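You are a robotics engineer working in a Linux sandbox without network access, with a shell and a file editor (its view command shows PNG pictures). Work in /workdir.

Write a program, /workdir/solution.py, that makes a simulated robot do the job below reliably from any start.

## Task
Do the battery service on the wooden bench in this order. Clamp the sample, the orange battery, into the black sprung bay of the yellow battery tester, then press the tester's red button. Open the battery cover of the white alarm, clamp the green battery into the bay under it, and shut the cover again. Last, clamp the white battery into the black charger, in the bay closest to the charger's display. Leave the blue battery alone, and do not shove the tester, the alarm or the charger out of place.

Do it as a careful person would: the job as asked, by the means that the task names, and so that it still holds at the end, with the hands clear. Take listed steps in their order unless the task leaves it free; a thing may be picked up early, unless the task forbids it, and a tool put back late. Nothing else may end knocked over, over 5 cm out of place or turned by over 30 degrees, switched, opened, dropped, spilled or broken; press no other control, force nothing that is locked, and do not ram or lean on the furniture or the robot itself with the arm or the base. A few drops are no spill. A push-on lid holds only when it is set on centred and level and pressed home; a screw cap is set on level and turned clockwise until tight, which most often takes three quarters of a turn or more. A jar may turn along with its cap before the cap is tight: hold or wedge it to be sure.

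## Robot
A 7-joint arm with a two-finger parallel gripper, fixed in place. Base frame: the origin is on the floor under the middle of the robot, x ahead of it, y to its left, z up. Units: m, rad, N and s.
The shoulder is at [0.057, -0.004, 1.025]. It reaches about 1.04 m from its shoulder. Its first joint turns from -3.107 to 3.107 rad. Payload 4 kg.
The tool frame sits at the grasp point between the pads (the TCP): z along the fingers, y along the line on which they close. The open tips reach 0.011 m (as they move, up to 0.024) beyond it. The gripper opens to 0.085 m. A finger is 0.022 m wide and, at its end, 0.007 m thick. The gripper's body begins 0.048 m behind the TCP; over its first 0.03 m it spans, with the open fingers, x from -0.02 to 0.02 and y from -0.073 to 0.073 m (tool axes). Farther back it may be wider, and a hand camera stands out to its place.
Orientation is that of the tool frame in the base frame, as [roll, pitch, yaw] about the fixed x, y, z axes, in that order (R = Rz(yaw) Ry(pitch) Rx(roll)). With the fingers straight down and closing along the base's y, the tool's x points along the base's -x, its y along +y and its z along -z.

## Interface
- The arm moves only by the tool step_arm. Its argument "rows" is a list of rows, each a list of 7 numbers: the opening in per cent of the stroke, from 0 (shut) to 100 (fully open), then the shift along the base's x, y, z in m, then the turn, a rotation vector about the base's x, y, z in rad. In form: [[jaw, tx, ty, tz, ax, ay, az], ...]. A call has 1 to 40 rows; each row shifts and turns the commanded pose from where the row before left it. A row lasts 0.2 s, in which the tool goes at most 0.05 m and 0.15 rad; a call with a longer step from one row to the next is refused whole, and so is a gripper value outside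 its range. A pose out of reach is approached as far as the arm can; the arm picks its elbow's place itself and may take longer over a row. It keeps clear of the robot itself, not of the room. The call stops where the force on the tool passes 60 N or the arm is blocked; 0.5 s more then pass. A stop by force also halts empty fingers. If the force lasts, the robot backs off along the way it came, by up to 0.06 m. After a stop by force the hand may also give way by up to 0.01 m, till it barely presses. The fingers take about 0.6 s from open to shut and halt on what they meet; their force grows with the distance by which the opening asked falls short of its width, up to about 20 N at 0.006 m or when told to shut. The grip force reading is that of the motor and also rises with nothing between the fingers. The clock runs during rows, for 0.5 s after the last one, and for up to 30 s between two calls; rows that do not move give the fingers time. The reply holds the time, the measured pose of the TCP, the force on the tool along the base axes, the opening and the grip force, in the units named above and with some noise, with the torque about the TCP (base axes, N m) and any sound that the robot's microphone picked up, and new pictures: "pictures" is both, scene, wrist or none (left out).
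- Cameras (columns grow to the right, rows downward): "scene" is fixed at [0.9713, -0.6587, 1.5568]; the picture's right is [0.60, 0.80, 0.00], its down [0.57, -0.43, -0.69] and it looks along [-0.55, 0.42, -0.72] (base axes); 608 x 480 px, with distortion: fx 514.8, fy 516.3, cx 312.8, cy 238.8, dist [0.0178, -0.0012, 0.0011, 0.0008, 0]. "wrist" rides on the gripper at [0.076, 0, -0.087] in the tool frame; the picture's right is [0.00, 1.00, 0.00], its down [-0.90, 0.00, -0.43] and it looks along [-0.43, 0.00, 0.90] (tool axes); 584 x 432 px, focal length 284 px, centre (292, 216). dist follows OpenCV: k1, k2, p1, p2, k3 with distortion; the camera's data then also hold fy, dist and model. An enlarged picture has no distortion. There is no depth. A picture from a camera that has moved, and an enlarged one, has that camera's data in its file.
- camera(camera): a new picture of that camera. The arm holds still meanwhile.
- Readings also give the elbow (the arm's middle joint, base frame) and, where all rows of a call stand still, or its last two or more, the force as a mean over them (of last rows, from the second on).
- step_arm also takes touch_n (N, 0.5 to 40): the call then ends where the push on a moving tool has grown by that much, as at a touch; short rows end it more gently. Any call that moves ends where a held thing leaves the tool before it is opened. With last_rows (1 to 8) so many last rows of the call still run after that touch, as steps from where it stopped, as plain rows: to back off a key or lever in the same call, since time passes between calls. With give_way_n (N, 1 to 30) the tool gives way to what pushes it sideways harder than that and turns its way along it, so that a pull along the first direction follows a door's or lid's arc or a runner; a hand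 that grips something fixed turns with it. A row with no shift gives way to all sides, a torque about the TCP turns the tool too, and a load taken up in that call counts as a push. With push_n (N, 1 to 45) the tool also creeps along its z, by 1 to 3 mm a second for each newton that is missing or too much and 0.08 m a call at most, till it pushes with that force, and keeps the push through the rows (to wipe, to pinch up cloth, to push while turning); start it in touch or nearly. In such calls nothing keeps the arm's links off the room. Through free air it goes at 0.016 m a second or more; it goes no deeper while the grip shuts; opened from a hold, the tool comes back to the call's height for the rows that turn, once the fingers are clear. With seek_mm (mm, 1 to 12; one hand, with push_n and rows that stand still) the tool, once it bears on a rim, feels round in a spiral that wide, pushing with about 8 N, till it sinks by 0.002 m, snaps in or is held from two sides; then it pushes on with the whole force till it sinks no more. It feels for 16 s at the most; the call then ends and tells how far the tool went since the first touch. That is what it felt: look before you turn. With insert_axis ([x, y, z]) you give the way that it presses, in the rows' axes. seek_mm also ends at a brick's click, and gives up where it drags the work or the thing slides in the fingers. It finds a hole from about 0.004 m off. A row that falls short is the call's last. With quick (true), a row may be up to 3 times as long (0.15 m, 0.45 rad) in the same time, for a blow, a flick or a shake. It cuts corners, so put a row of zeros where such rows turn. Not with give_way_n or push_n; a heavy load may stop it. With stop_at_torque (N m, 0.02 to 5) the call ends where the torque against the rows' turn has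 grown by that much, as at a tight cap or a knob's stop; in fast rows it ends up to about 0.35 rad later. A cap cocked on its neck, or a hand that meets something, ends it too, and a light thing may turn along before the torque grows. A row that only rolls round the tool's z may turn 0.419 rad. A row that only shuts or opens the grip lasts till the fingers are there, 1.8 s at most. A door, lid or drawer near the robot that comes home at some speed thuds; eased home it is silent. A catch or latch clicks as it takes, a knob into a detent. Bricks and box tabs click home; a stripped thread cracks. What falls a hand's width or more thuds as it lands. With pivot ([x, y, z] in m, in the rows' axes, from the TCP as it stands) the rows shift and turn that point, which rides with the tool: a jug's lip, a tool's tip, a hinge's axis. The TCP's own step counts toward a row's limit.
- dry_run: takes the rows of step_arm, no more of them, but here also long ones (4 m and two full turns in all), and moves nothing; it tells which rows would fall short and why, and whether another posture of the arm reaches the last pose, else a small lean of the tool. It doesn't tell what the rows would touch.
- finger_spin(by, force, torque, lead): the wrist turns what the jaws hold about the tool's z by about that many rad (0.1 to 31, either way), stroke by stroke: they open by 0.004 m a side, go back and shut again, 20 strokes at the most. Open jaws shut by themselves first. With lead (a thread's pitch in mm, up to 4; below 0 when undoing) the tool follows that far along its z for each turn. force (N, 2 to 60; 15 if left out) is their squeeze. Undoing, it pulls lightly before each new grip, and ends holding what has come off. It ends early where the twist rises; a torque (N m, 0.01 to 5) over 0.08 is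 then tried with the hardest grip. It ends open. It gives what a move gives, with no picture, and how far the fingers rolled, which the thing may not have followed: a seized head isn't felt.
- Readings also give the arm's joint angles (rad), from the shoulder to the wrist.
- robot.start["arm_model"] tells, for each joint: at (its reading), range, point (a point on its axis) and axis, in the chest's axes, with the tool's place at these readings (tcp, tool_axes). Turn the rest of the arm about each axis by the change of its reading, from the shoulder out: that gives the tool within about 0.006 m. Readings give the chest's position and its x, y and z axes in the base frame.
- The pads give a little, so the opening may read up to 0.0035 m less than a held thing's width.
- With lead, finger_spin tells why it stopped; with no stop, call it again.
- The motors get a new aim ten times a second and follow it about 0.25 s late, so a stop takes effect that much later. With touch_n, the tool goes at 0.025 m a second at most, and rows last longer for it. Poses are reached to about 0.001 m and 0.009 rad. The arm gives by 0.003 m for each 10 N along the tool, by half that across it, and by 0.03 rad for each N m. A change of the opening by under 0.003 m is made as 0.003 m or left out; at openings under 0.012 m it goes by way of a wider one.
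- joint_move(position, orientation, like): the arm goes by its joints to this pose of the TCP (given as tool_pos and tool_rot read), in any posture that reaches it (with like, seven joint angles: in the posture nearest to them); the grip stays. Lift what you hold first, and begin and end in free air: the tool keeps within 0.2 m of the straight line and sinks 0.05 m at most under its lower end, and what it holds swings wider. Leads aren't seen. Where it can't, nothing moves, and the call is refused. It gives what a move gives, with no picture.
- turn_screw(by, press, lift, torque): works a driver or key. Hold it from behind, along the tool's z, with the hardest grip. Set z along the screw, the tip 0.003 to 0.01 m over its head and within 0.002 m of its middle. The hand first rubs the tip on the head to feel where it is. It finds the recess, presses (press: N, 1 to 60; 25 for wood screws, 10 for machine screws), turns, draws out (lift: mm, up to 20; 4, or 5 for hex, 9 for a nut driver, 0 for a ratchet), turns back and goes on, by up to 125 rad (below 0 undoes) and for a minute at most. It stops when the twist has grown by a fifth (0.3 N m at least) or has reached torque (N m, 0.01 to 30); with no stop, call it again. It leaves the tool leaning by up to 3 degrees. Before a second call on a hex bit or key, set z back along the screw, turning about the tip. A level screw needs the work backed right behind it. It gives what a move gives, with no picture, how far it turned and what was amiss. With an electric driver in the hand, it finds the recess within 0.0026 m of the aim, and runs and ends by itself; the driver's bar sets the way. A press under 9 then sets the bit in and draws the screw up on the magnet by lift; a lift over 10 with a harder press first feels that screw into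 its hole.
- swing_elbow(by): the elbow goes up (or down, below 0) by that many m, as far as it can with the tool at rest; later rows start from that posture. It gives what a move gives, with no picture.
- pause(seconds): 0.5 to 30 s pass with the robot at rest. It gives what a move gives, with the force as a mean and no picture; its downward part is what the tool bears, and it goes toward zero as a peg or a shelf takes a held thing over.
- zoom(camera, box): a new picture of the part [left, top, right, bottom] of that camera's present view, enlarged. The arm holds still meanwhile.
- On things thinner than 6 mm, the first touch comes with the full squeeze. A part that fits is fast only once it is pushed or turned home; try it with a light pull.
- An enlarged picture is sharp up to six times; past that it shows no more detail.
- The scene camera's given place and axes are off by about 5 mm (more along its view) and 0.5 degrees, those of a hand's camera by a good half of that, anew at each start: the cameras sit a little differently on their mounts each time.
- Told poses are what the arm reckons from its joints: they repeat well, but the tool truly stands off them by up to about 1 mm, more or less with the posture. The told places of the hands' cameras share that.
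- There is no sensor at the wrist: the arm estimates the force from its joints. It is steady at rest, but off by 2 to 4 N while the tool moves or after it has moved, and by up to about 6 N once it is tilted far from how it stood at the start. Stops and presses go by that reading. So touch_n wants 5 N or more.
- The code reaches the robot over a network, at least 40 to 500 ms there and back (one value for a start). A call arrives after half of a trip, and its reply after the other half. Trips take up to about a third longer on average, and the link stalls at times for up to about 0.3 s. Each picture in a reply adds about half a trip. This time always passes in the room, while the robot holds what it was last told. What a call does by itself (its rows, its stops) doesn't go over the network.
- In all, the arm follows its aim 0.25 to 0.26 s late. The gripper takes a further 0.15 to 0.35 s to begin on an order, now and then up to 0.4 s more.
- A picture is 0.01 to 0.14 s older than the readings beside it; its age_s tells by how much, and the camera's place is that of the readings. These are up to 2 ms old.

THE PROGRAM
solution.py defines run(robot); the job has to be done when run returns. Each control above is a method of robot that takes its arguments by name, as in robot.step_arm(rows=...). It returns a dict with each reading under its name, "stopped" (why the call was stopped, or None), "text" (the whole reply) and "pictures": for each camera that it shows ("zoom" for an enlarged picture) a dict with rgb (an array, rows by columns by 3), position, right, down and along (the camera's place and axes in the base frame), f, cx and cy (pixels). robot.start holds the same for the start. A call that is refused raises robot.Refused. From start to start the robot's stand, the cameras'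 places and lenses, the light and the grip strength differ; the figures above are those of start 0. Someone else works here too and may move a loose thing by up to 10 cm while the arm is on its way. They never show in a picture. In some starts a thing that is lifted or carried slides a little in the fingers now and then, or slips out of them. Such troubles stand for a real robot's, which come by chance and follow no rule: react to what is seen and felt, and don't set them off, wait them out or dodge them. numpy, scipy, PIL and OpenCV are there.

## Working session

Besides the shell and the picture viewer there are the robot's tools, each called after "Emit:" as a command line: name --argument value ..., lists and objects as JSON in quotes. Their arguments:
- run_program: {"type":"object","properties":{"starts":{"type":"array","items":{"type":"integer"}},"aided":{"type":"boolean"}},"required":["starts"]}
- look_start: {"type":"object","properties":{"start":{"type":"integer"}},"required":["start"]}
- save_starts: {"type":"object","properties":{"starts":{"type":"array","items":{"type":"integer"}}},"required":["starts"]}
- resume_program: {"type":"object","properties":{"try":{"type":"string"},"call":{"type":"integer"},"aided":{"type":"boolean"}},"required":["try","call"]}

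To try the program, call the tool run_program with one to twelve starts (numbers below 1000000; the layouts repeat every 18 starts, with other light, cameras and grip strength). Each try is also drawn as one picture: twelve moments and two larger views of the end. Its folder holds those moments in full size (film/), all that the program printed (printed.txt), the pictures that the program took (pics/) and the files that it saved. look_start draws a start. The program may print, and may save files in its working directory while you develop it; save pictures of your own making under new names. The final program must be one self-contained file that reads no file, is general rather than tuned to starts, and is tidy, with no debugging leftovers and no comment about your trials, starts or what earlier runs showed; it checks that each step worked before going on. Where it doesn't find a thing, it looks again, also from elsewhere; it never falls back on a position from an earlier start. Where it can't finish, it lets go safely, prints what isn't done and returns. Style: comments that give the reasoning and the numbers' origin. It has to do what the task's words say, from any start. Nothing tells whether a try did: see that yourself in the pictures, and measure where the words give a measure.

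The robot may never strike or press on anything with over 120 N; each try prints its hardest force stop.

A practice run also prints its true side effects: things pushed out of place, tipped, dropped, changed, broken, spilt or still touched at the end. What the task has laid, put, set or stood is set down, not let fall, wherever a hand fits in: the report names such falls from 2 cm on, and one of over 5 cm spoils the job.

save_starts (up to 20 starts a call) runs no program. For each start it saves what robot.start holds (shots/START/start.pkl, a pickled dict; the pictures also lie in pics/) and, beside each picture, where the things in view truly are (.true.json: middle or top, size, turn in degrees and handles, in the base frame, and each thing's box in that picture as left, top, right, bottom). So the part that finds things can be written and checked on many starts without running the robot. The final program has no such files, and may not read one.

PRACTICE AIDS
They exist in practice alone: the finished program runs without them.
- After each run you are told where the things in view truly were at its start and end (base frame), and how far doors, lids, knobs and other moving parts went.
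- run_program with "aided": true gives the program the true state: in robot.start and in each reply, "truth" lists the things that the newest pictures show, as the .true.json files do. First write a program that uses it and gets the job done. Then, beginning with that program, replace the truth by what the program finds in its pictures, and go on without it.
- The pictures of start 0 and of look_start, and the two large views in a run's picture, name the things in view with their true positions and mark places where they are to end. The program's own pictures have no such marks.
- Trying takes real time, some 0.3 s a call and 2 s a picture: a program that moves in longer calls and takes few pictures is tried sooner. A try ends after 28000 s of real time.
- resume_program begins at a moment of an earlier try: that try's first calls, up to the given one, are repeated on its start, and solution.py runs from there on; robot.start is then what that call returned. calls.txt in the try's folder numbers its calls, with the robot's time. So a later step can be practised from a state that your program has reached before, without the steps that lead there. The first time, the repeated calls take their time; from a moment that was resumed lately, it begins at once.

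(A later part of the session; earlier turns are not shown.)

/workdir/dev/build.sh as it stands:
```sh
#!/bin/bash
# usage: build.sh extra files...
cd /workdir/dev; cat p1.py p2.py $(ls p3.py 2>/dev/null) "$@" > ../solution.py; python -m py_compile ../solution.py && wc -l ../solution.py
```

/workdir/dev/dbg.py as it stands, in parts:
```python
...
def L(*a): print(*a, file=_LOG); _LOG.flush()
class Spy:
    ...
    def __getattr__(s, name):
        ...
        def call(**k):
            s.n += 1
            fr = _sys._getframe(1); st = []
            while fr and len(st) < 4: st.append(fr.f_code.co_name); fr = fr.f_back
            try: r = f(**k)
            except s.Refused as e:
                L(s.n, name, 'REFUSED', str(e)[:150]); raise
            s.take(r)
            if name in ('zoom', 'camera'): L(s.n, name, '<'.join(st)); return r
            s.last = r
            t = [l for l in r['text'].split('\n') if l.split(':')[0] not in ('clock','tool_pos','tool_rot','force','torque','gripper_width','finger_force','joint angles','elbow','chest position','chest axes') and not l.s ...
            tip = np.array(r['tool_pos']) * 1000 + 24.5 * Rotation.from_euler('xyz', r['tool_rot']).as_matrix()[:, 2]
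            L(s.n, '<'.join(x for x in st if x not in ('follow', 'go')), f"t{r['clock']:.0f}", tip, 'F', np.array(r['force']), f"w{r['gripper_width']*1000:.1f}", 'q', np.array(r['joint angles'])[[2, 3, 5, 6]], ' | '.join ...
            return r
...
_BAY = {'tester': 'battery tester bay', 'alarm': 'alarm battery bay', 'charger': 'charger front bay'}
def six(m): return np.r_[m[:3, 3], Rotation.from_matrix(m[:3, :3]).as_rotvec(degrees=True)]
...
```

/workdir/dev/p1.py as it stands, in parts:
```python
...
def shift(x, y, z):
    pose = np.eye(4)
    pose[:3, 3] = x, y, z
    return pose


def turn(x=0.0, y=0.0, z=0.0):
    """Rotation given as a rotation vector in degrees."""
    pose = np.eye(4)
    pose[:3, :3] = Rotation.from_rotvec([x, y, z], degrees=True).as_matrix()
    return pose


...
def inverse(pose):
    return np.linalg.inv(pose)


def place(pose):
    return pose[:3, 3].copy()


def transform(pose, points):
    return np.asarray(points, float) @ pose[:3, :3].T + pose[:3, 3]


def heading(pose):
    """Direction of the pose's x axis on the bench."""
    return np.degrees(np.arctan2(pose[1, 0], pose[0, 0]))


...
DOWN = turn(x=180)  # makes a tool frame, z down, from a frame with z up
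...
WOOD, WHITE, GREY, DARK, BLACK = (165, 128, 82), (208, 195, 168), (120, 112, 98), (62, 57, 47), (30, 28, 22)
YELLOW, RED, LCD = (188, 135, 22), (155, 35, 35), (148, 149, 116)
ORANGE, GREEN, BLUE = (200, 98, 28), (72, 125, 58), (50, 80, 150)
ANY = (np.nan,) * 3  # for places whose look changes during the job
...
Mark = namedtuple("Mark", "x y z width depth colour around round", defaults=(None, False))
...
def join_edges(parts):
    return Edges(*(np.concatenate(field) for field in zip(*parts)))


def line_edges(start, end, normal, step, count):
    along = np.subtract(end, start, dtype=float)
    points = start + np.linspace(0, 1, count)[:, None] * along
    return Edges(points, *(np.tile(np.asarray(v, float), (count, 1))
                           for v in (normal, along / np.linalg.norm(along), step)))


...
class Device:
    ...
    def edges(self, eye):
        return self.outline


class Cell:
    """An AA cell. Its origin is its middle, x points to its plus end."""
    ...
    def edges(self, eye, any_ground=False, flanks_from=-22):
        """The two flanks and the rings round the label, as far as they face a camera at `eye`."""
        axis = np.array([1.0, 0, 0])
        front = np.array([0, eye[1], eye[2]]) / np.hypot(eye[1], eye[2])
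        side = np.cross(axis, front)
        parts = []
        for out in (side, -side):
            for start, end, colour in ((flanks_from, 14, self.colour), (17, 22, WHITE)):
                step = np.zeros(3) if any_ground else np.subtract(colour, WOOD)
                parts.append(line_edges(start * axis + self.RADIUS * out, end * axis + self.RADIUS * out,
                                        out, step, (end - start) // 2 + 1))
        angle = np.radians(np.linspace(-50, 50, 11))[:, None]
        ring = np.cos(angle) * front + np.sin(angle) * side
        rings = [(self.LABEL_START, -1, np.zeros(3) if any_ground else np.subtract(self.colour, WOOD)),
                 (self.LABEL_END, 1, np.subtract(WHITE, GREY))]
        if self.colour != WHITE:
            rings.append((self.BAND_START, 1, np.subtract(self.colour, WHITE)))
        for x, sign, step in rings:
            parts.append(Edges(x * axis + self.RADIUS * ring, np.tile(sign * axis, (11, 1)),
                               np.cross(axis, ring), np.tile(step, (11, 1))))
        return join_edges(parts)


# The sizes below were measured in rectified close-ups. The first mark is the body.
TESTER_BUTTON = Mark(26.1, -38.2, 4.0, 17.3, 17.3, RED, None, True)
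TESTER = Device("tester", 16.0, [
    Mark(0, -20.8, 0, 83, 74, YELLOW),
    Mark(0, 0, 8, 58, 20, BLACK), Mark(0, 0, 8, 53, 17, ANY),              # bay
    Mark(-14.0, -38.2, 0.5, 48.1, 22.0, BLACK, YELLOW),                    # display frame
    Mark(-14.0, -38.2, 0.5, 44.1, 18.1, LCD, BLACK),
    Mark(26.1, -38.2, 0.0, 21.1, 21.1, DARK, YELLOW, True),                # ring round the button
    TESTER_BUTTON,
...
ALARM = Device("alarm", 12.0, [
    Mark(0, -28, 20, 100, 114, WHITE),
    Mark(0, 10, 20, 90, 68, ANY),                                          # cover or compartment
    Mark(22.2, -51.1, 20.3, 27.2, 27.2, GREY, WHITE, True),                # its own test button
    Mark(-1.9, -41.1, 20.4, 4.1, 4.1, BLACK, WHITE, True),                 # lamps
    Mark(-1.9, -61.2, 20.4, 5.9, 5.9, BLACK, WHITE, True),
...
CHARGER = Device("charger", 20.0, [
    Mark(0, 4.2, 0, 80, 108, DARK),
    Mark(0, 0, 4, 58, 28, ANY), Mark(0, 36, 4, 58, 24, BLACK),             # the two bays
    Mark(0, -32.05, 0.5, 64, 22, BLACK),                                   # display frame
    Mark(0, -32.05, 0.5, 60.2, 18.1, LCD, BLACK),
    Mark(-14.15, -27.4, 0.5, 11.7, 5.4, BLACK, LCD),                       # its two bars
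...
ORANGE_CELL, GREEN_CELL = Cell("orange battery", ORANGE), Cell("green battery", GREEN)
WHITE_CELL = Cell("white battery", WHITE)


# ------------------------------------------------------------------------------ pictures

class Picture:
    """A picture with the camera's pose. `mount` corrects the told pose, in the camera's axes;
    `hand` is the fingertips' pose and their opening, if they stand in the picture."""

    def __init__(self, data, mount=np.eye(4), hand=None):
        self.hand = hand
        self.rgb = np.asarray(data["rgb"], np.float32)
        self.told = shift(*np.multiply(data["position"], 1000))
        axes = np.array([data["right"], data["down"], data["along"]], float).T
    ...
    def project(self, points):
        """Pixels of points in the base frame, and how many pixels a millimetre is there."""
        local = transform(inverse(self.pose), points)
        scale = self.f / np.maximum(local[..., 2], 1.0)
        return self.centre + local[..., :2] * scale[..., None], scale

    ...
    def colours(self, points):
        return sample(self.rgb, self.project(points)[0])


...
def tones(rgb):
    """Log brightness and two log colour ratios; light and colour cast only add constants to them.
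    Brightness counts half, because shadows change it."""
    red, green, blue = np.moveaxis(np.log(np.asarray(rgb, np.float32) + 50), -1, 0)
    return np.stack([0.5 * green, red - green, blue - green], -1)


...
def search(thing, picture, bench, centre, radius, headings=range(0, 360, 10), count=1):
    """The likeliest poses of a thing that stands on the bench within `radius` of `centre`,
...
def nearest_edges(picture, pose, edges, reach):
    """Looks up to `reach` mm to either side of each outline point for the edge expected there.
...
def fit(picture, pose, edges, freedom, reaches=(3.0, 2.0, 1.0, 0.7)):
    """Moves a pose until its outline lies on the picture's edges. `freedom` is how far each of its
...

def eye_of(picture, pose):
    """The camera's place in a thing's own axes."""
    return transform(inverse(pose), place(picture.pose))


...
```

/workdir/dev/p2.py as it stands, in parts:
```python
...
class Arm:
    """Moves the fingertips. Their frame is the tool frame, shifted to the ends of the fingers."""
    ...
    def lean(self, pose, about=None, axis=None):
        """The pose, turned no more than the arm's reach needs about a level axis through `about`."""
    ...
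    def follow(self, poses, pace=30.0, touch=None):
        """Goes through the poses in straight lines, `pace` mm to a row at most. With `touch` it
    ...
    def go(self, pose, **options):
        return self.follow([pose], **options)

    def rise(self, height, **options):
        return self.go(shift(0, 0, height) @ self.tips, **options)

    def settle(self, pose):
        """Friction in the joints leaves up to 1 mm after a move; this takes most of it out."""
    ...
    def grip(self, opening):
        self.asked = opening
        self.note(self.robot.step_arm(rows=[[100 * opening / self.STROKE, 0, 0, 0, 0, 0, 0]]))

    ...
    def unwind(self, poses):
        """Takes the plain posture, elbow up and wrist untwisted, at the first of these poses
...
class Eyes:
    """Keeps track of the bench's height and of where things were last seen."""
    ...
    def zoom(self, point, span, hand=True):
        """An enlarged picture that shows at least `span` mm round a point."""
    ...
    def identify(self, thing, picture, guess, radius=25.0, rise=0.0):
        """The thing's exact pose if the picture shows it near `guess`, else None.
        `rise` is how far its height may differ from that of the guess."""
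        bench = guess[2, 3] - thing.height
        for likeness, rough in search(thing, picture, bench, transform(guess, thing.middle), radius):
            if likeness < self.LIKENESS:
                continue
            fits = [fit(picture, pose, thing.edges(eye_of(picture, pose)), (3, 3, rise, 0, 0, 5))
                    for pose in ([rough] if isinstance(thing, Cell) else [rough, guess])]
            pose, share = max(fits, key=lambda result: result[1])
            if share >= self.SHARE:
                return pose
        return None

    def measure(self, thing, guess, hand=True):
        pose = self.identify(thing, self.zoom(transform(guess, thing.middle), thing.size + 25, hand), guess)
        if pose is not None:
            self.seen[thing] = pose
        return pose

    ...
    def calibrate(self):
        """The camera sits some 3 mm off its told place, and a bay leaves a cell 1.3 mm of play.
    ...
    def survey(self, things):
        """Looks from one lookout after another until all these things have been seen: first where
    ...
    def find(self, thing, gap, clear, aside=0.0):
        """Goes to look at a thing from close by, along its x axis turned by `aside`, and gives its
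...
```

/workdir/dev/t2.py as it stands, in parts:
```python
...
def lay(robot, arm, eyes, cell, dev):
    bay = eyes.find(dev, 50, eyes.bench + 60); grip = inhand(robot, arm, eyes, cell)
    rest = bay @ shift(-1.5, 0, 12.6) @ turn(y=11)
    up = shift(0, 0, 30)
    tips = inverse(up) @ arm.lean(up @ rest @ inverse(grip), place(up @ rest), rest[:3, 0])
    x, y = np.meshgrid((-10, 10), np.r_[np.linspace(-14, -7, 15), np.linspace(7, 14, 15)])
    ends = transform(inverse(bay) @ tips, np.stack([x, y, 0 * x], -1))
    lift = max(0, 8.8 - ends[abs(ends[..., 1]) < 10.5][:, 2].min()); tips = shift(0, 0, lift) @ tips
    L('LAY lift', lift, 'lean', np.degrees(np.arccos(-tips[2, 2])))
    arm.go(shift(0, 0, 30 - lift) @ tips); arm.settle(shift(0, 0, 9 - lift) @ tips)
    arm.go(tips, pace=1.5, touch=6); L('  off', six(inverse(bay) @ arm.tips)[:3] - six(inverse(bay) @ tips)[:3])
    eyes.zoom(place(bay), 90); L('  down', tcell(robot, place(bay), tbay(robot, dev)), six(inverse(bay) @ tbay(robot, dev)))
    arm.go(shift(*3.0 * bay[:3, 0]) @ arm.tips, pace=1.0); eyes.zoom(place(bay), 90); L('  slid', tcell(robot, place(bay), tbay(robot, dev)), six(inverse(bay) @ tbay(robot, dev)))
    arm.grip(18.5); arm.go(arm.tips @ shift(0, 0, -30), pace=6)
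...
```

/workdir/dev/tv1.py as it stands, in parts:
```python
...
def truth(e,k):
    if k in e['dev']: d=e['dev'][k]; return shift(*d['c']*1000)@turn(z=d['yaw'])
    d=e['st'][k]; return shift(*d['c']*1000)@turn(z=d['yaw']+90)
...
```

```bash
cd /workdir/dev; python - <<'E'
s=open('p1.py').read()
s=s.replace('''    Mark(0, 10, 20, 90, 68, ANY),    ''','''    Mark(0, 10, 20, 120, 64, ANY),   ''')
s=s.replace('''        return join_edges(parts)


# The sizes below''','''        return join_edges(parts)

    def has_label(self, picture, pose):
        """The cells are all of one shape: of the hues that may lie there, this one's must fit best."""
        x, y = np.meshgrid(np.linspace(-20, -4, 9), np.linspace(-3, 3, 5))
        hue = np.median(tones(picture.colours(transform(pose, np.stack([x, y, 6 + 0 * x], -1)))), (0, 1))[1:]
        return self.colour == min((ORANGE, GREEN, WHITE, BLUE, WOOD, YELLOW),
                                  key=lambda colour: np.linalg.norm(tones(colour)[1:] - hue))


# The sizes below''')
s=s.replace('''WHITE_CELL = Cell("white battery", WHITE)
''','''WHITE_CELL = Cell("white battery", WHITE)


def cover_pose(alarm, angle):
    """The alarm's cover, opened by `angle`. Its origin is on the hinge; the plate reaches 50 mm
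    along -y and its outer face lies at z = 4."""
    return alarm @ shift(0, 29.7, 18) @ turn(x=-angle)


COVER_EDGES = join_edges(
    [line_edges((x, -48, 3), (x, -12, 3), (np.sign(x), 0, 0), np.subtract(WHITE, WOOD), 19) for x in (-50, 50)]
    + [line_edges((x, -50, 4), (x + 32, -50, 4), (0, -1, 0), np.zeros(3), 12) for x in (-48, 16)])
''')
s=s.replace('''def eye_of(''','''def cover_angle(picture, alarm):
    """The opening angle at which the cover's outline lies best on the picture's edges."""
    def support(angle):
        pose = cover_pose(alarm, angle)
        targets, _, found = nearest_edges(picture, pose, COVER_EDGES, 1.5)
        pixels, scale = picture.project(transform(pose, COVER_EDGES.points))
        return np.mean(found * np.exp(-(np.linalg.norm(targets - pixels, axis=1) / scale) ** 2))

    return max(range(-2, 110), key=support)


def eye_of(''')
open('p1.py','w').write(s)
s=open('p2.py').read()
old=s[s.index("        for likeness, rough in search(thing, picture, bench, transform(guess"):s.index("    def measure(")]
s=s.replace(old,'''        starts = [pose for likeness, pose in search(thing, picture, bench, transform(guess, thing.middle), radius)
                  if likeness >= self.LIKENESS]
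        if isinstance(thing, Device):
            starts.append(guess)  # its outline is unmistakable by itself
        fits = [fit(picture, pose, thing.edges(eye_of(picture, pose)), (3, 3, rise, 0, 0, 5)) for pose in starts]
        pose, share = max(fits, key=lambda result: result[1], default=(None, 0))
        if share < self.SHARE or isinstance(thing, Cell) and not thing.has_label(picture, pose):
            return None
        return pose

''')
open('p2.py','w').write(s)
E
cat > p3.py <<'E'


# ------------------------------------------------------------------------------ the job

class Service:
    GRIP = shift(0, 0, -4) @ DOWN @ turn(y=8) @ shift(10, 0, 0)
    LAID = shift(0.5, 0, 12.8) @ turn(y=11)
    SEATED = shift(0, 0, Cell.RADIUS)
    TRIES = 4

    def __init__(self, robot):
        self.arm = Arm(robot)
        self.eyes = Eyes(robot, self.arm)

    def prepare(self):
        arm = self.arm
        height = max(arm.tips[2, 3] - arm.shoulder[2], 100)
        arm.unwind([shift(*arm.shoulder) @ turn(z=bearing) @ shift(radius, 0, height) @ DOWN
                    for bearing in (0, -25, 25, -50) for radius in (380, 450)])
        self.eyes.calibrate()
        self.eyes.survey([ALARM, CHARGER, ORANGE_CELL, GREEN_CELL, WHITE_CELL])

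    def holding(self):
        return self.arm.asked == 0 and 11 < self.arm.opening < 17

    def pick(self, cell):
        arm, eyes = self.arm, self.eyes
        pose = eyes.find(cell, 45, eyes.bench + 95)
        arm.grip(22)
        arm.go(shift(0, 0, 18) @ pose @ inverse(self.GRIP), touch=8)
        pose = eyes.measure(cell, pose, hand=False)
        if pose is None:
            return False
        tips = pose @ inverse(self.GRIP)
        arm.settle(shift(0, 0, 16) @ tips)
        arm.go(shift(0, 0, 2) @ tips, touch=6)
        arm.go(shift(0, 0, -14) @ tips, pace=1, touch=6)
        L('TOUCH', round(arm.tips[2, 3] - tips[2, 3], 1))
        tips[2, 3] = arm.tips[2, 3] + 1.7
        arm.settle(tips)
        arm.grip(0)
        arm.rise(40)
        return self.holding()

    def in_hand(self, cell):
        guess = self.arm.tips @ self.GRIP
        picture = self.eyes.zoom(place(guess), 65, hand=False)
        starts = [guess @ shift(x, 0, 0) for x in (0, -4, 4)]
        pose, share = max((fit(picture, p, cell.edges(eye_of(picture, p), True, 6), (3, 0, 1, 0, 3, 0), (2, 1, 0.7))
                           for p in starts), key=lambda result: result[1])
        L('INHAND', six(inverse(guess) @ pose), round(share, 2), 'truth', tcell(self.eyes.robot, place(guess), guess))
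        return inverse(self.arm.tips) @ pose

    def over_bay(self, tips, bay, about, device):
        """Rolls about the cell's axis as far as reach or cover need."""
        if device is ALARM:
            tips = about @ turn(x=6) @ inverse(about) @ tips
        up = shift(0, 0, 25)
        return inverse(up) @ self.arm.lean(up @ tips, place(up @ about), about[:3, 0])

    def lay(self, cell, device):
        arm, eyes = self.arm, self.eyes
        bay = eyes.find(device, 34 if device is not ALARM else 60, eyes.bench + 48)
        if not self.holding():
            return False
        rest = bay @ shift(-2, 0, 0) @ self.LAID
        tips = self.over_bay(rest @ inverse(self.in_hand(cell)), bay, rest, device)
        x, y = np.meshgrid((-10, 10), np.r_[np.linspace(-14, -7, 15), np.linspace(7, 14, 15)])
        ends = transform(inverse(bay) @ tips, np.stack([x, y, 0 * x], -1))
        lift = max(0, 8.8 - ends[abs(ends[..., 1]) < 10.5][:, 2].min())
        arm.go(shift(0, 0, 24) @ tips)
        arm.settle(shift(0, 0, 9) @ tips)
        arm.go(shift(0, 0, lift) @ tips, pace=1.5, touch=6)
        L('  LAY lift', round(lift, 1), 'off', six(inverse(bay) @ arm.tips)[:3] - six(inverse(bay) @ tips)[:3])
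        arm.go(shift(*3.0 * bay[:3, 0]) @ shift(0, 0, arm.tips[2, 3] - tips[2, 3]) @ tips, pace=1)
        arm.grip(17.5)
        arm.go(arm.tips @ shift(0, 0, -30), pace=6)
        return True

    def in_bay(self, cell, device):
        eyes = self.eyes
        bay = eyes.find(device, 50 if device is not ALARM else 60, eyes.bench + 48)
        picture = eyes.zoom(transform(bay, (0, 0, 10)), 70)
        fits = [fit(picture, bay @ p, cell.edges(eye_of(picture, bay @ p), True), (2, 1.5, 1.5, 0, 4, 2), (2, 1, 0.7))
                for p in (self.LAID, self.SEATED)]
        pose, share = max(fits, key=lambda result: result[1])
        L('INBAY', [(six(inverse(bay) @ p), round(q, 2)) for p, q in fits], cell.has_label(picture, pose), 'truth', tcell(eyes.robot, place(bay), tbay(eyes.robot, device)))
        return bay, inverse(bay) @ pose

    def press_in(self, bay, device):
        arm = self.arm
        arm.grip(7)
        centre = bay @ shift(-9, 0, Cell.RADIUS)
        tips = self.over_bay(centre @ shift(0, 0, 6.3) @ DOWN, bay, centre, device)
        arm.go(shift(0, 0, 24) @ tips)
        arm.settle(shift(0, 0, 13) @ tips)
        for force in (16, 28, 40):
            arm.rise(-55, pace=1.5, touch=force)
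            L('  PRESS', force, six(inverse(bay) @ arm.tips)[:3] - six(inverse(bay) @ tips)[:3])
            if arm.tips[2, 3] < tips[2, 3] + 1.5:
                break
        arm.go(shift(0, 0, 30) @ tips, pace=8)

    def fit_cell(self, cell, device):
        self.pick(cell)
        self.in_hand(cell)
        self.lay(cell, device)
        bay, pose = self.in_bay(cell, device)
        self.press_in(bay, device)
        self.in_bay(cell, device)

    def press_button(self):
        arm = self.arm
        tips = self.eyes.find(TESTER, 50, self.eyes.bench + 60) @ shift(*TESTER_BUTTON[:3]) @ DOWN
        arm.grip(0)
        arm.go(shift(0, 0, 25) @ tips)
        arm.settle(shift(0, 0, 4) @ tips)
        arm.rise(-25, pace=1, touch=12)
        L('  BUTTON', arm.clicked, place(arm.tips) - place(tips))
        arm.rise(40, pace=8)

    def look_at_cover(self):
        eyes = self.eyes
        alarm = eyes.find(ALARM, 70, eyes.bench + 95, aside=90)
        angle = cover_angle(eyes.zoom(transform(alarm, (0, 10, 35)), 110), alarm)
        L('COVER', angle, 'truth', eyes.robot.truth.get('alarm battery cover', {}).get('now'))
        return alarm, angle

    def at_cover(self, alarm, point, pitch, corner):
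        """Tips facing the hinge, with their upper (+1) or lower (-1) corner on a point."""
        pose = shift(*point) @ turn(z=heading(alarm) + 90) @ DOWN @ turn(y=pitch) @ shift(-11 * corner, 0, 0)
        return self.arm.lean(pose, point, alarm[:3, 0])

    def open_cover(self):
        arm = self.arm
        alarm, angle = self.look_at_cover()
        path = [self.at_cover(alarm, transform(cover_pose(alarm, a), (0, -46.7, 6)), 50 - a, -1)
                for a in np.arange(0, 50.1, 2.5)]
        arm.grip(36)
        arm.go(shift(0, 0, 35) @ path[0])
        arm.settle(shift(0, 0, 12) @ path[0])
        arm.go(path[0], touch=6)
        arm.grip(0)
        arm.follow(path[1:])
        arm.grip(36)
        arm.rise(25)
        alarm, angle = self.look_at_cover()
        path = [self.at_cover(alarm, transform(cover_pose(alarm, a), (0, -43, 0)), 50, 1)
                for a in np.linspace(37, 106, 15)]
        arm.grip(0)
        arm.follow([shift(0, 0, 35) @ path[0] @ shift(0, 0, -35), path[0] @ shift(0, 0, -35)])
        arm.follow(path, touch=8)
        arm.go(arm.tips @ shift(0, 0, -40))
        self.look_at_cover()

    def shut_cover(self):
        arm = self.arm
        alarm, angle = self.look_at_cover()
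        arm.grip(36)
        path = [self.at_cover(alarm, transform(cover_pose(alarm, a), (0, -52, 4)), 10, -1) @ shift(0, 0, 9)
                for a in range(115, 79, -5)]
        path += [self.at_cover(alarm, transform(cover_pose(alarm, a), (0, -43, 4)), 10, -1) for a in range(75, 9, -5)]
        arm.go(shift(0, 0, 25) @ path[0])
        arm.follow(path, touch=8)
        arm.rise(30)
        alarm, angle = self.look_at_cover()
        arm.grip(0)
        tips = self.at_cover(alarm, transform(cover_pose(alarm, 0), (0, -46.7, 13)), 0, 0)
        arm.go(shift(0, 0, 25) @ tips)
        for force in (16, 28, 42):
            arm.rise(-60, pace=1.5, touch=force)
            L('  SHUT', force, arm.clicked, six(inverse(alarm) @ arm.tips)[:3] - six(inverse(alarm) @ tips)[:3])
            if arm.clicked:
                break
        arm.rise(30, pace=8)
        self.look_at_cover()


def run(robot):
    service = Service(robot)
    service.prepare()
    service.fit_cell(ORANGE_CELL, TESTER)
    service.press_button()
    service.open_cover()
    service.fit_cell(GREEN_CELL, ALARM)
    service.shut_cover()
    service.fit_cell(WHITE_CELL, CHARGER)
E
cat >> dbg.py <<'E'
def tcell(robot, near, frame=None):
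    if not robot.cells: return None
    t = min(robot.cells, key=lambda t: np.linalg.norm(np.array(t['centre']) * 1000 - near))
    c = np.array(t['centre']) * 1000
    return (c if frame is None else transform(inverse(frame), c)), t['yaw'], t.get('tilt')
def tbay(robot, dev):
    t = robot.truth.get(_BAY[dev.name])
    return None if t is None else shift(*np.array(t['top']) * 1000) @ turn(z=t['yaw'])
_run = run
def run(robot):
    _run(Spy(robot))
E
sed -i "s/'q', np.array(r\['joint angles'\])\[\[2, 3, 5, 6\]\]/'q', np.array(r['joint angles'])[[2, 3, 5, 6]], f\"e{r['elbow'][2]:.2f}\"/" dbg.py
./build.sh dbg.py
```

```text
925 ../solution.py
```

Emit:
run_program --starts '[0,1]' --aided true

```text
start 0: the program ran to its end; ended at 346 s after 206 calls; force stops 1, the hardest at 61 N; side effects: none; picture: runs/013_start0/film.png
truly, at the start (base frame, m): rechargeable battery middle [0.519, -0.273, 0.857], turned 135.0 degrees; battery tester bay top [0.553, -0.072, 0.866], turned 45.0 degrees; battery tester test button middle [0.598, -0.081, 0.868], slid to -0.0 (shut 0.0, open 0.002); alarm battery cover middle [0.458, -0.522, 0.882], turned to -0.0 degrees (shut 0.0, open 105.0); rechargeable battery middle [0.364, -0.329, 0.857], turned -45.0 degrees; alarm battery bay top [0.457, -0.521, 0.862], turned -135.0 degrees; rechargeable battery middle [0.442, -0.195, 0.857], turned 135.0 degrees; charger front bay top [0.749, -0.446, 0.87], turned -135.0 degrees; battery tester middle [0.567, -0.087, 0.863], turned 45.0 degrees; blusher brush middle [0.714, -0.134, 0.863], turned 50.0 degrees; rechargeable battery middle [0.35, -0.244, 0.857], turned 135.0 degrees
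truly, at the end (base frame, m): rechargeable battery middle [0.55, -0.077, 0.878], turned -52.0 degrees; battery tester bay top [0.551, -0.074, 0.866], turned 45.0 degrees; battery tester test button middle [0.597, -0.082, 0.868], slid to -0.0 (shut 0.0, open 0.002); alarm battery cover middle [0.464, -0.525, 0.882], turned to -0.0 degrees (shut 0.0, open 105.0); alarm battery bay top [0.462, -0.523, 0.862], turned -135.0 degrees; rechargeable battery middle [0.755, -0.455, 0.881], turned 120.0 degrees; charger front bay top [0.754, -0.453, 0.87], turned -141.0 degrees; charger front bay spring middle [0.774, -0.436, 0.876], slid to 0.0013 (shut 0.0, open 0.002); battery charger middle [0.757, -0.457, 0.865], turned -141.0 degrees; charger rear bay spring middle [0.796, -0.464, 0.876], slid to -0.0 (shut 0.0, open 0.002); brush washer ribbed disc middle [0.877, -0.333, 0.894], turned to -0.0 degrees (shut 0.0, open 360.0); brush washer middle [0.868, -0.324, 0.898], turned -135.0 degrees; battery charger cord middle [0.868, -0.535, 0.86]; electric toothbrush middle [0.657, -0.58, 0.937], turned -135.0 degrees; toothbrush charger middle [0.657, -0.58, 0.866], turned -135.0 degrees; toothbrush head middle [0.656, -0.578, 1.05], turned -135.0 degrees
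truly, parts that move: battery tester test button slides from 0 (shut) to 2 (open) mm: -0 at the start, -0 to 1.6 on the way, -0 at the end; alarm battery cover turns from 0 (shut) to 105 (open) degrees: -0 at the start, -0 to 105 on the way, -0 at the end; battery tester bay spring slides from 0 (shut) to 2 (open) mm: -0 at the start, -0 to -0 on the way, -0 at the end; alarm test button slides from 0 (shut) to 2 (open) mm: -0 at the start, -0 to -0 on the way, -0 at the end; steriliser box start button slides from 0 (shut) to 2 (open) mm: -0 at the start, -0 to -0 on the way, -0 at the end; brush washer ribbed disc turns from 0 (shut) to 360 (open) degrees: -0 at the start, -0 to -0 on the way, -0 at the end; electric toothbrush power button slides from 0 (shut) to 2 (open) mm: -0 at the start, -0 to -0 on the way, -0 at the end; brush washer power button slides from 0 (shut) to 2 (open) mm: -0 at the start, -0 to -0 on the way, -0 at the end

start 1: the program ran to its end; ended at 343 s after 196 calls; force stops 0; side effects: none; picture: runs/013_start1/film.png
truly, at the start (base frame, m): rechargeable battery middle [0.413, -0.237, 0.857], turned 135.0 degrees; battery tester bay top [0.447, -0.037, 0.866], turned 45.0 degrees; battery tester test button middle [0.492, -0.045, 0.868], slid to -0.0 (shut 0.0, open 0.002); alarm battery cover middle [0.352, -0.487, 0.882], turned to -0.0 degrees (shut 0.0, open 105.0); rechargeable battery middle [0.258, -0.293, 0.857], turned -45.0 degrees; alarm battery bay top [0.351, -0.485, 0.862], turned -135.0 degrees; rechargeable battery middle [0.336, -0.159, 0.857], turned 135.0 degrees; charger front bay top [0.643, -0.41, 0.87], turned -135.0 degrees; battery tester middle [0.461, -0.051, 0.863],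 turned 45.0 degrees; rechargeable battery middle [0.244, -0.209, 0.857], turned 135.0 degrees; blusher brush middle [0.608, -0.099, 0.863], turned 50.0 degrees; foundation brush middle [0.651, -0.142, 0.86], turned 50.0 degrees
truly, at the end (base frame, m): rechargeable battery middle [0.449, -0.033, 0.873], turned -46.0 degrees; battery tester bay top [0.449, -0.034, 0.866], turned 44.0 degrees; battery tester test button middle [0.494, -0.043, 0.868], slid to -0.0 (shut 0.0, open 0.002); alarm battery cover middle [0.354, -0.488, 0.882], turned to -0.0 degrees (shut 0.0, open 105.0); alarm battery bay top [0.353, -0.486, 0.862], turned -134.0 degrees; rechargeable battery middle [0.644, -0.411, 0.878], turned 134.0 degrees; charger front bay top [0.643, -0.41, 0.87], turned -135.0 degrees; charger rear bay spring middle [0.686, -0.417, 0.876], slid to -0.0 (shut 0.0, open 0.002); battery charger middle [0.647, -0.414, 0.865], turned -135.0 degrees; brush washer ribbed disc middle [0.771, -0.297, 0.894], turned to -0.0 degrees (shut 0.0, open 360.0); brush washer middle [0.762, -0.288, 0.898], turned -135.0 degrees; brush washer power button middle [0.722, -0.248, 0.89], slid to -0.0 (shut 0.0, open 0.002); battery charger cord middle [0.762, -0.493, 0.86]; electric toothbrush power button middle [0.54, -0.534, 0.957], slid to -0.0 (shut 0.0, open 0.002); electric toothbrush middle [0.551, -0.545, 0.937], turned -135.0 degrees; battery charger plug middle [0.833, -0.529, 0.921], turned -135.0 degrees
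truly, parts that move: battery tester test button slides from 0 (shut) to 2 (open) mm: -0 at the start, -0 to 1.3 on the way, -0 at the end; alarm battery cover turns from 0 (shut) to 105 (open) degrees: -0 at the start, -0 to 104 on the way, -0 at the end; battery tester bay spring slides from 0 (shut) to 2 (open) mm: -0 at the start, -0 to -0 on the way, -0 at the end; brush washer power button slides from 0 (shut) to 2 (open) mm: -0 at the start, -0 to -0 on the way, -0 at the end; alarm test button slides from 0 (shut) to 2 (open) mm: -0 at the start, -0 to -0 on the way, -0 at the end; electric toothbrush power button slides from 0 (shut) to 2 (open) mm: -0 at the start, -0 to -0 on the way, -0 at the end; charger front bay spring slides from 0 (shut) to 2 (open) mm: -0 at the start, -0 to 1.8 on the way, 1.8 at the end; steriliser box start button slides from 0 (shut) to 2 (open) mm: -0 at the start, -0 to -0 on the way, -0 at the end
```

```bash
cd /workdir/runs/013_start0; awk '/travel<find<pick/{f=1} f' log.txt | grep -v "search\|settle\| fit \|zoom" | sed 's/<run.*<module>//; s/<_run_code//; s/mean force.*//; s/stopped in row \([0-9]*\): the force on the tool changed.*/TOUCH\1/; s/array//g' | cut -c1-190
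```

```text
35 travel<find<pick t102 [ 548.8 -242.8  900.8] F [-0.3  0.4 -0.5] w85.3 q [-0.4  1.3  1.2 -2.1] e1.35 
      ERR orange battery [ 2.1  0.8 -0.4] 0.1
37 grip<pick<fit_cell<run t104 [ 548.6 -242.9  901.3] F [-0.3  0.4 -0.5] w22.5 q [-0.4  1.3  1.2 -2.1] e1.35 
38 pick<fit_cell t106 [ 527.8 -266.4  871. ] F [ 0.7  0.7 -0.4] w22.5 q [-0.3  1.3  1.2 -2.1] e1.34 
      ERR orange battery [ 1.9  0.9 -0.4] 0.1
43 pick<fit_cell t110 [ 527.3 -264.6  854.3] F [-0.5  1.6 -0.3] w22.5 q [-0.3  1.4  1.1 -2.2] e1.33 
44 pick<fit_cell t113 [ 527.5 -264.5  851.2] F [-1.   1.4 -0.6] w22.5 q [-0.3  1.4  1.1 -2.2] e1.33 TOUCH9
TOUCH -1.5
48 grip<pick<fit_cell<run t116 [ 527.2 -264.4  852.3] F [-0.9  1.2  1.1] w14.5 q [-0.3  1.4  1.1 -2.2] e1.33 
49 rise<pick t117 [ 527.1 -264.4  892.9] F [ 0.4  2.4 -1.9] w14.5 q [-0.3  1.3  1.2 -2.1] e1.35 
INHAND [ 1.6  0.   2.3 -0.  -1.8 -0. ] 0.65 truth (([2.4, 0.3, 0.1]), 135.0, 90)
51 travel<find<lay t125 [ 541.  -115.2  899.6] F [-0.1 -0.5 -0.8] w14.5 q [-1.1  1.5  1.3  0.4] e1.31 
      ERR tester [ 0.9  0.4 -0.6] -0.0
INHAND [ 5.5  0.   7.1  0.  -4.9 -0. ] 0.84 truth (([1.5, 0.1, 1. ]), -45.0, 98)
54 lay<fit_cell t126 [540.2 -85.5 896.4] F [ 0.   1.1 -0.2] w14.5 q [-1.   1.4  1.4  0.3] e1.31 
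58 lay<fit_cell t131 [540.8 -85.  877.5] F [-1.5 -0.3  3.6] w14.5 q [-1.   1.5  1.4  0.3] e1.30 
  LAY lift 3.9 off [ 0.2 -0.2  5.8]
59 lay<fit_cell t132 [542.5 -83.4 877.3] F [-0.7  0.4  2.5] w14.5 q [-1.   1.5  1.4  0.3] e1.30 
60 grip<lay<fit_cell<run t134 [542.9 -82.4 876.4] F [-1.   0.9  0.2] w17.3 q [-1.   1.4  1.4  0.3] e1.30 
61 lay<fit_cell t135 [545.5 -79.2 906.2] F [0.3 0.6 0.2] w17.3 q [-1.   1.4  1.5  0.3] e1.31 
62 travel<find<in_bay t137 [ 540.  -115.   914.6] F [-0.5 -0.1 -0.7] w17.3 q [-1.1  1.5  1.3  0.4] e1.32 
      ERR tester [ 0.9  0.1 -0.6] 0.1
INBAY [(([ 1.8, -1.1, 17.5, -0. , 12.9, -0.2]), 0.68), (([-1.5, -1. , 17. ,  0. , 11.5, -0.4]), 0.96)] True truth (([-2.1, -0.7, 12. ]), -45.0, 103)
65 grip<press_in<fit_cell<run t138 [ 540.  -115.   914.7] F [-0.5  0.1 -0.6] w6.5 q [-1.1  1.5  1.3  0.4] e1.32 
66 press_in<fit_cell t140 [547.7 -77.4 902. ] F [ 0.9  1.  -0.9] w6.5 q [-1.1  1.5  1.3  0.3] e1.32 
70 rise<press_in t145 [548.2 -77.6 886.7] F [0.3 1.9 2.7] w6.7 q [-1.1  1.5  1.3  0.3] e1.31 TOUCH11
  PRESS 16 [0.9 0.1 7.8]
71 rise<press_in t148 [548.7 -77.7 884.2] F [-0.6 -0.4 -1.3] w12.7 q [-1.1  1.5  1.3  0.3] e1.31 TOUCH13
  PRESS 28 [ 1.2 -0.4  5.3]
72 rise<press_in t149 [549.4 -77.7 887.4] F [-1.3 -1.6 -0.9] w8.0 q [-1.1  1.5  1.3  0.3] e1.31 stopped in row 2: the held thing left the tool; the commanded pose is now the measured one
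  PRESS 40 [ 1.7 -0.9  8.5]
73 press_in<fit_cell t151 [548.1 -78.3 909.7] F [-0.7  1.5 -0.5] w8.0 q [-1.1  1.5  1.3  0.4] e1.32 
74 travel<find<in_bay t152 [ 540.3 -114.7  915. ] F [ 0.1 -0.2 -0.7] w8.0 q [-1.1  1.5  1.3  0.4] e1.32 
      ERR tester [ 1.   0.8 -0.6] 0.4
INBAY [(([ 3.1, -0.4, 22.4,  0.2, 10.7,  2.4]), 0.61), (([ 0.6, -1.5, 10. ,  0. , -5.1, -1.3]), 0.52)] True truth (([-2.8, -1.4, 12. ]), -52.0, 103)
77 travel<find<press_button t154 [ 539.3 -116.5  915. ] F [-0.2 -0.2 -0.9] w8.0 q [-1.1  1.5  1.3  0.4] e1.32 
      ERR tester [ 1.2  0.8 -0.6] 0.3
79 grip<press_button<run<run t155 [ 539.3 -116.5  914.9] F [-0.4 -0.2 -0.9] w0.0 q [-1.1  1.5  1.3  0.4] e1.32 
80 press_button<run t156 [597.3 -81.2 894.7] F [-0.7  0.2 -1.2] w0.0 q [-1.1  1.3  1.4  0.4] e1.29 
84 rise<press_button t163 [597.  -81.7 867.7] F [-0.3 -0.7  2.6] w0.0 q [-1.   1.4  1.3  0.4] e1.28 heard: click | TOUCH14
  BUTTON True [-0.7 -0.2 -1.7]
85 rise<press_button t164 [597.  -82.  906.8] F [ 0.2  1.1 -1.4] w0.0 q [-1.1  1.3  1.4  0.4] e1.30 
86 travel<find<look_at_cover t169 [ 410.3 -472.2  951.6] F [ 0.2  0.7 -0.5] w0.0 q [-0.8  1.   1.5 -0.2] e1.31 
      ERR alarm [ 1.4  0.9 -0.6] 0.1
COVER -1 truth -0.0
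89 grip<open_cover<run<run t171 [ 410.6 -471.9  951.9] F [ 0.2  0.7 -0.4] w36.0 q [-0.8  1.   1.5 -0.2] e1.31 
90 open_cover<run t174 [ 451.  -513.1  928.4] F [-0.3  0.2 -1. ] w36.0 q [ 0.1  2.  -0.3 -0.6] e1.39 
94 open_cover<run t178 [ 450.3 -512.9  893.3] F [ 0.3 -0.2  0.3] w36.0 q [ 0.2  2.  -0.4 -0.6] e1.38 
95 grip<open_cover<run<run t179 [ 450.4 -512.7  893.6] F [ 0.4 -0.3  1. ] w24.0 q [ 0.2  2.  -0.4 -0.6] e1.38 
96 open_cover<run<run t184 [ 470.3 -530.9  918.9] F [ 0.2 -0.9 -2. ] w24.0 q [-0.8  0.5  1.7 -0.1] e1.22 
97 grip<open_cover<run<run t185 [ 470.  -531.1  919. ] F [-0.3 -0.6 -1.3] w36.5 q [-0.8  0.5  1.7 -0.1] e1.22 
98 rise<open_cover t186 [ 469.3 -531.1  943.6] F [-0.9  0.8 -1.3] w36.5 q [-0.8  0.4  1.7 -0. ] e1.23 
99 travel<find<look_at_cover t188 [ 410.1 -472.5  951.8] F [-1.8 -0.1 -1.9] w36.5 q [-0.8  1.   1.5 -0.2] e1.30 
      ERR alarm [ 1.9  0.3 -0.6] 0.1
COVER 45 truth 47.6
102 grip<open_cover<run<run t190 [ 410.4 -472.5  951.6] F [-1.9 -0.3 -2. ] w0.0 q [-0.8  1.   1.5 -0.2] e1.30 
103 open_cover<run<run t193 [ 434.6 -494.8  920.3] F [-0.2 -0.5 -0.9] w0.0 q [ 0.2  2.1 -0.4 -0.6] e1.40 
104 open_cover<run<run t198 [ 486.3 -545.4  912.6] F [-1.1  0.2  0.2] w0.0 q [ 0.1  1.9 -0.3 -0.7] e1.37 
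105 open_cover<run t199 [ 464.  -523.6  937.1] F [ 0.  -0.5 -0.4] w0.0 q [ 0.   1.9 -0.2 -0.7] e1.39 
106 travel<find<look_at_cover t202 [ 415.  -474.3  952.1] F [-0.2  1.1 -0.5] w0.0 q [-0.8  1.   1.5 -0.2] e1.30 
      ERR alarm [ 1.   0.6 -0.6] -0.1
COVER -2 truth 105.0
109 travel<find<pick t207 [ 336.  -356.5  901.8] F [ 0.1 -0.5 -0.7] w0.0 q [-1.3  1.6  1.3  1. ] e1.31 
      ERR green battery [ 1.2  0.4 -0.4] 0.3
111 grip<pick<fit_cell<run t209 [ 335.9 -356.7  902.3] F [ 0.  -0.6 -0.7] w22.0 q [-1.3  1.6  1.3  1. ] e1.31 
112 pick<fit_cell t211 [ 359.  -336.   870.8] F [-1.6  1.  -1.1] w22.0 q [-1.3  1.7  1.2  1. ] e1.29 
      ERR green battery [ 1.4  0.3 -0.4] -0.0
117 pick<fit_cell t215 [ 358.7 -334.1  854.4] F [-1.7  1.1 -1.1] w22.0 q [-1.3  1.7  1.2  1. ] e1.28 
118 pick<fit_cell t217 [ 358.9 -334.9  850.9] F [-1.8  1.3 -1.4] w22.0 q [-1.3  1.7  1.2  1. ] e1.28 TOUCH8
TOUCH -1.7
122 grip<pick<fit_cell<run t221 [ 358.8 -336.1  852.1] F [-1.   0.2 -2. ] w14.5 q [-1.3  1.7  1.2  1. ] e1.28 
123 rise<pick t222 [ 358.1 -335.   893.1] F [ 0.5 -0.6 -1.3] w14.5 q [-1.3  1.7  1.2  1. ] e1.30 
INHAND [-0.5  0.  -0.  -0.   2.2 -0. ] 0.65 truth (([-1. ,  0.1,  0.9]), -45.0, 90)
125 travel<find<lay t229 [ 470.8 -475.2  941. ] F [-2.3 -1.1 -1. ] w14.5 q [-0.4  0.8  1.5 -1.6] e1.29 
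      ERR alarm [ 1.3  0.4 -0.6] -0.0
INHAND [ 0.2  0.   4.9 -0.  -3.5 -0. ] 0.67 truth (([-0.5,  0.1,  1.4]), 134.0, 98)
128 lay<fit_cell t231 [ 472.  -513.5  892.7] F [-1.4  0.8 -1.5] w14.5 q [-0.5  0.9  1.3 -1.6] e1.28 
132 lay<fit_cell t235 [ 471.8 -514.3  872.5] F [-2.   0.6 -1. ] w14.5 q [-0.5  0.9  1.2 -1.6] e1.27 
  LAY lift 4.4 off [ 0.4 -0.   4.5]
133 lay<fit_cell t236 [ 470.1 -516.4  872. ] F [-1.1  1.   0.1] w14.5 q [-0.5  0.9  1.2 -1.6] e1.27 
134 grip<lay<fit_cell<run t238 [ 470.2 -516.3  872.1] F [-1.2  0.9  0.2] w17.3 q [-0.5  0.9  1.2 -1.6] e1.27 
135 lay<fit_cell t240 [ 464.9 -516.   901.4] F [-1.3  0.5 -0.8] w17.3 q [-0.5  0.9  1.3 -1.6] e1.29 
136 travel<find<in_bay t241 [ 471.2 -474.9  942.2] F [-0.5  0.5 -0.4] w17.3 q [-0.4  0.8  1.5 -1.6] e1.29 
      ERR alarm [ 1.8 -0.2 -0.6] 0.2
INBAY [(([-0.9,  1.3, 12.9, -0.2, 10.8, -1.7]), 0.96), (([-0.2,  1.1, 10.5,  0. ,  1.7, -0.6]), 0.65)] True truth (([-0.7,  2.1, 12. ]), 134.0, 103)
139 grip<press_in<fit_cell<run t243 [ 471.1 -474.8  941.8] F [-0.7  0.3 -0.2] w6.0 q [-0.4  0.8  1.5 -1.6] e1.30 
140 press_in<fit_cell t244 [ 467.4 -515.2  899. ] F [-0.5 -0.2 -1.5] w6.0 q [-0.4  0.9  1.3 -1.6] e1.29 
143 rise<press_in t249 [ 468.4 -516.9  883.1] F [-1.2  2.1  1.6] w6.7 q [-0.4  1.   1.2 -1.6] e1.29 TOUCH13
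  PRESS 16 [0.6 1.6 8.2]
144 rise<press_in t254 [ 469.8 -515.1  873.3] F [-0.7  0.8  1.5] w7.3 q [-0.4  1.   1.2 -1.6] e1.29 TOUCH24
  PRESS 28 [-1.7  1.3 -1.6]
145 press_in<fit_cell t256 [ 465.7 -516.3  903.2] F [-1.6 -0.5 -0.3] w6.0 q [-0.4  0.9  1.3 -1.6] e1.29 
146 travel<find<in_bay t257 [ 470.1 -473.9  941.3] F [-0.5 -0.8 -2.1] w6.0 q [-0.4  0.8  1.5 -1.6] e1.30 
      ERR alarm [ 1.5  0.1 -0.6] 0.5
INBAY [(([ 0.9,  0.4, 12.9, -0.1, -1.6, -0.7]), 0.95), (([  6.7,  -4.5,  34.2,  -0. , -19.7,  -2.2]), 0.83)] True truth (([0.7, 0.7, 7. ]), 135.0, 90)
149 travel<find<look_at_cover t262 [ 414.3 -474.1  950.9] F [-1.   0.  -1.1] w6.0 q [-0.7  1.   1.5 -0.1] e1.31 
      ERR alarm [ 1.4  0.3 -0.6] 0.5
COVER -2 truth 105.0
152 grip<shut_cover<run<run t264 [ 414.5 -474.1  950.7] F [-1.2  0.  -1.1] w36.0 q [-0.7  1.   1.5 -0.1] e1.31 
153 shut_cover<run t265 [ 510.1 -569.   941.7] F [ 1.3  0.9 -1. ] w36.0 q [-0.6  0.5  1.5 -0. ] e1.23 
154 shut_cover<run<run t271 [ 460.9 -521.7  894. ] F [-0.3  1.2 -0.8] w36.0 q [-0.7  1.1  1.2 -0.2] e1.29 
155 rise<shut_cover t272 [ 461.7 -521.6  923.9] F [ 0.2  0.3 -0.4] w36.0 q [-0.7  1.   1.2 -0.2] e1.30 
156 travel<find<look_at_cover t274 [ 414.2 -473.5  952.3] F [ 0.1 -0.8 -1.4] w36.0 q [-0.7  1.   1.5 -0.1] e1.31 
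      ERR alarm [ 1.1  0.1 -0.6] 0.2
COVER 11 truth 15.1
159 grip<shut_cover<run<run t275 [ 414.  -473.6  952.2] F [ 0.  -1.1 -1. ] w0.0 q [-0.7  1.   1.5 -0.1] e1.31 
160 shut_cover<run t277 [ 449.9 -510.4  917.1] F [-1.2  0.9 -1.4] w0.0 q [-0.7  0.8  1.5 -0.1] e1.26 
161 rise<shut_cover t282 [ 449.5 -510.2  895.9] F [-2.2  1.4  2. ] w0.0 q [-0.7  0.8  1.5 -0.1] e1.26 TOUCH23
  SHUT 16 False [ 0.6 -0.1  3.5]
162 rise<shut_cover t286 [ 450.1 -510.3  892.2] F [-1.8  0.1  2.5] w0.0 q [-0.6  0.8  1.4 -0.1] e1.26 heard: click | TOUCH18
  SHUT 28 True [ 0.3  0.3 -0.2]
163 rise<shut_cover t287 [ 450.  -509.7  921.4] F [-0.6  0.  -0.8] w0.0 q [-0.6  0.8  1.5 -0.1] e1.27 
164 travel<find<look_at_cover t289 [ 413.5 -474.4  951.2] F [ 0.2  0.3 -0.3] w0.0 q [-0.7  1.   1.5 -0.1] e1.32 
      ERR alarm [ 1.6 -0.  -0.6] 0.4
COVER -2 truth -0.0
167 travel<find<pick t294 [ 470.6 -165.8  900.4] F [-1.7 -0.4 -1.8] w0.0 q [-0.4  1.7  1.  -2.1] e1.40 
      ERR white battery [ 1.1  0.8 -0.4] 0.1
169 grip<pick<fit_cell<run t295 [ 470.3 -165.8  900.9] F [-2.2  0.6 -0.9] w22.0 q [-0.4  1.7  1.  -2.1] e1.40 
170 pick<fit_cell t298 [ 449.9 -187.3  870.7] F [-0.4  0.  -1.6] w22.0 q [-0.3  1.7  1.  -2.2] e1.39 
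      ERR white battery [ 1.1  0.7 -0.4] 0.1
175 pick<fit_cell t302 [ 449.6 -188.2  854.4] F [ 0.2  1.  -2.1] w22.0 q [-0.3  1.7  1.  -2.3] e1.38 
176 pick<fit_cell t303 [ 449.8 -188.   851.1] F [-1.3  0.6 -0.5] w22.0 q [-0.3  1.8  1.  -2.3] e1.38 TOUCH6
TOUCH -1.5
178 grip<pick<fit_cell<run t305 [ 449.9 -187.8  853.1] F [-0.4  1.  -0.5] w14.5 q [-0.3  1.7  1.  -2.3] e1.38 
179 rise<pick t306 [ 449.8 -187.4  893.1] F [-2.1  0.3 -1.3] w14.5 q [-0.3  1.7  1.1 -2.2] e1.40 
INHAND [ 0.3 -0.   0.4 -0.   1.  -0. ] 0.5 truth (([ 0.7,  0.5, -0.1]), 135.0, 90)
181 travel<find<lay t311 [ 769.3 -412.6  904.6] F [-0.7 -0.3 -0.8] w14.5 q [-0.3  0.5  1.2 -1.9] e1.21 
      ERR charger [ 1.8  0.5 -0.6] 0.2
INHAND [ 4.9  0.   9.  -0.  -7.2  0. ] 0.89 truth (([1.7, 0.8, 0.2]), 134.0, 104)
184 lay<fit_cell t312 [ 767.3 -433.5  899.5] F [-1.5  0.3 -0.8] w14.5 q [-0.4  0.4  1.2 -1.9] e1.20 
188 lay<fit_cell t316 [ 767.4 -434.7  883.2] F [-2.1 -0.5  2. ] w14.5 q [-0.3  0.5  1.1 -1.9] e1.19 
  LAY lift 9.9 off [-0.3 -0.   8. ]
189 lay<fit_cell t317 [ 765.4 -436.2  883.2] F [0.  0.9 2.6] w14.5 q [-0.3  0.5  1.1 -1.9] e1.19 
190 grip<lay<fit_cell<run t319 [ 764.8 -437.7  883.3] F [ 0.3 -1.5  2.8] w17.5 q [-0.3  0.5  1.1 -1.9] e1.19 
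191 lay<fit_cell t320 [ 753.4 -432.   909.5] F [-1.2 -0.1 -0.6] w18.0 q [-0.3  0.5  1.1 -1.9] e1.22 
192 travel<find<in_bay t322 [ 764.3 -409.6  919.9] F [-0.8  0.6 -0.6] w18.0 q [-0.3  0.5  1.2 -1.9] e1.22 
      ERR charger [ 1.7  0.6 -0.6] -0.3
INBAY [(([ 0.4,  0.9, 12.8, -0.6,  5.6, -6.7]), 0.47), (([ 1.7, -2.7, 12.2,  0. , -4.5, -1.4]), 0.64)] True truth (([-3.5,  3.6, 13. ]), 127.0, 103)
195 grip<press_in<fit_cell<run t324 [ 764.3 -409.7  920. ] F [-1.1  0.6 -1.1] w6.0 q [-0.3  0.5  1.2 -1.9] e1.22 
196 press_in<fit_cell t324 [ 755.3 -435.1  906. ] F [-0.3  0.   0. ] w6.0 q [-0.2  0.4  1.2 -1.9] e1.21 
200 rise<press_in t331 [ 755.3 -436.2  890.2] F [-0.7  0.3  0.3] w6.0 q [-0.3  0.5  1.1 -1.9] e1.21 TOUCH16
  PRESS 16 [-0.1  1.4  7.8]
201 rise<press_in t336 [ 757.9 -438.9  889.7] F [-0.6  1.2  3.6] w6.0 q [-0.3  0.6  1.1 -1.9] e1.22 TOUCH20
  PRESS 28 [-0.   5.2  7.2]
202 rise<press_in t342 [ 762.1 -441.1  875. ] F [-1.5  0.9  2.7] w6.0 q [-0.2  0.7  1.  -2. ] e1.22 stops so far: 1, the hardest at 61 N | stopped in row 30: the force on the tool passed its
  PRESS 40 [-1.3  9.7 -7.4]
203 press_in<fit_cell t344 [ 755.5 -434.5  910.6] F [-1.7 -0.1 -1.4] w8.5 q [-0.2  0.4  1.2 -1.9] e1.20 stops so far: 1, the hardest at 61 N
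204 travel<find<in_bay t345 [ 763.3 -408.6  920.5] F [-0.3  0.1 -1. ] w8.5 q [-0.3  0.4  1.2 -1.9] e1.21 stops so far: 1, the hardest at 61 N
      ERR charger [ 1.1 -0.  -0.6] 0.7
INBAY [(([ 1.6, -0.1, 15.2, -0.8,  4.8, -8.7]), 1.0), (([ 1.9, -3.1, 12.8,  0. ,  1.3,  0.4]), 0.71)] True truth (([ 0.5,  2.2, 11. ]), 120.0, 98)
```

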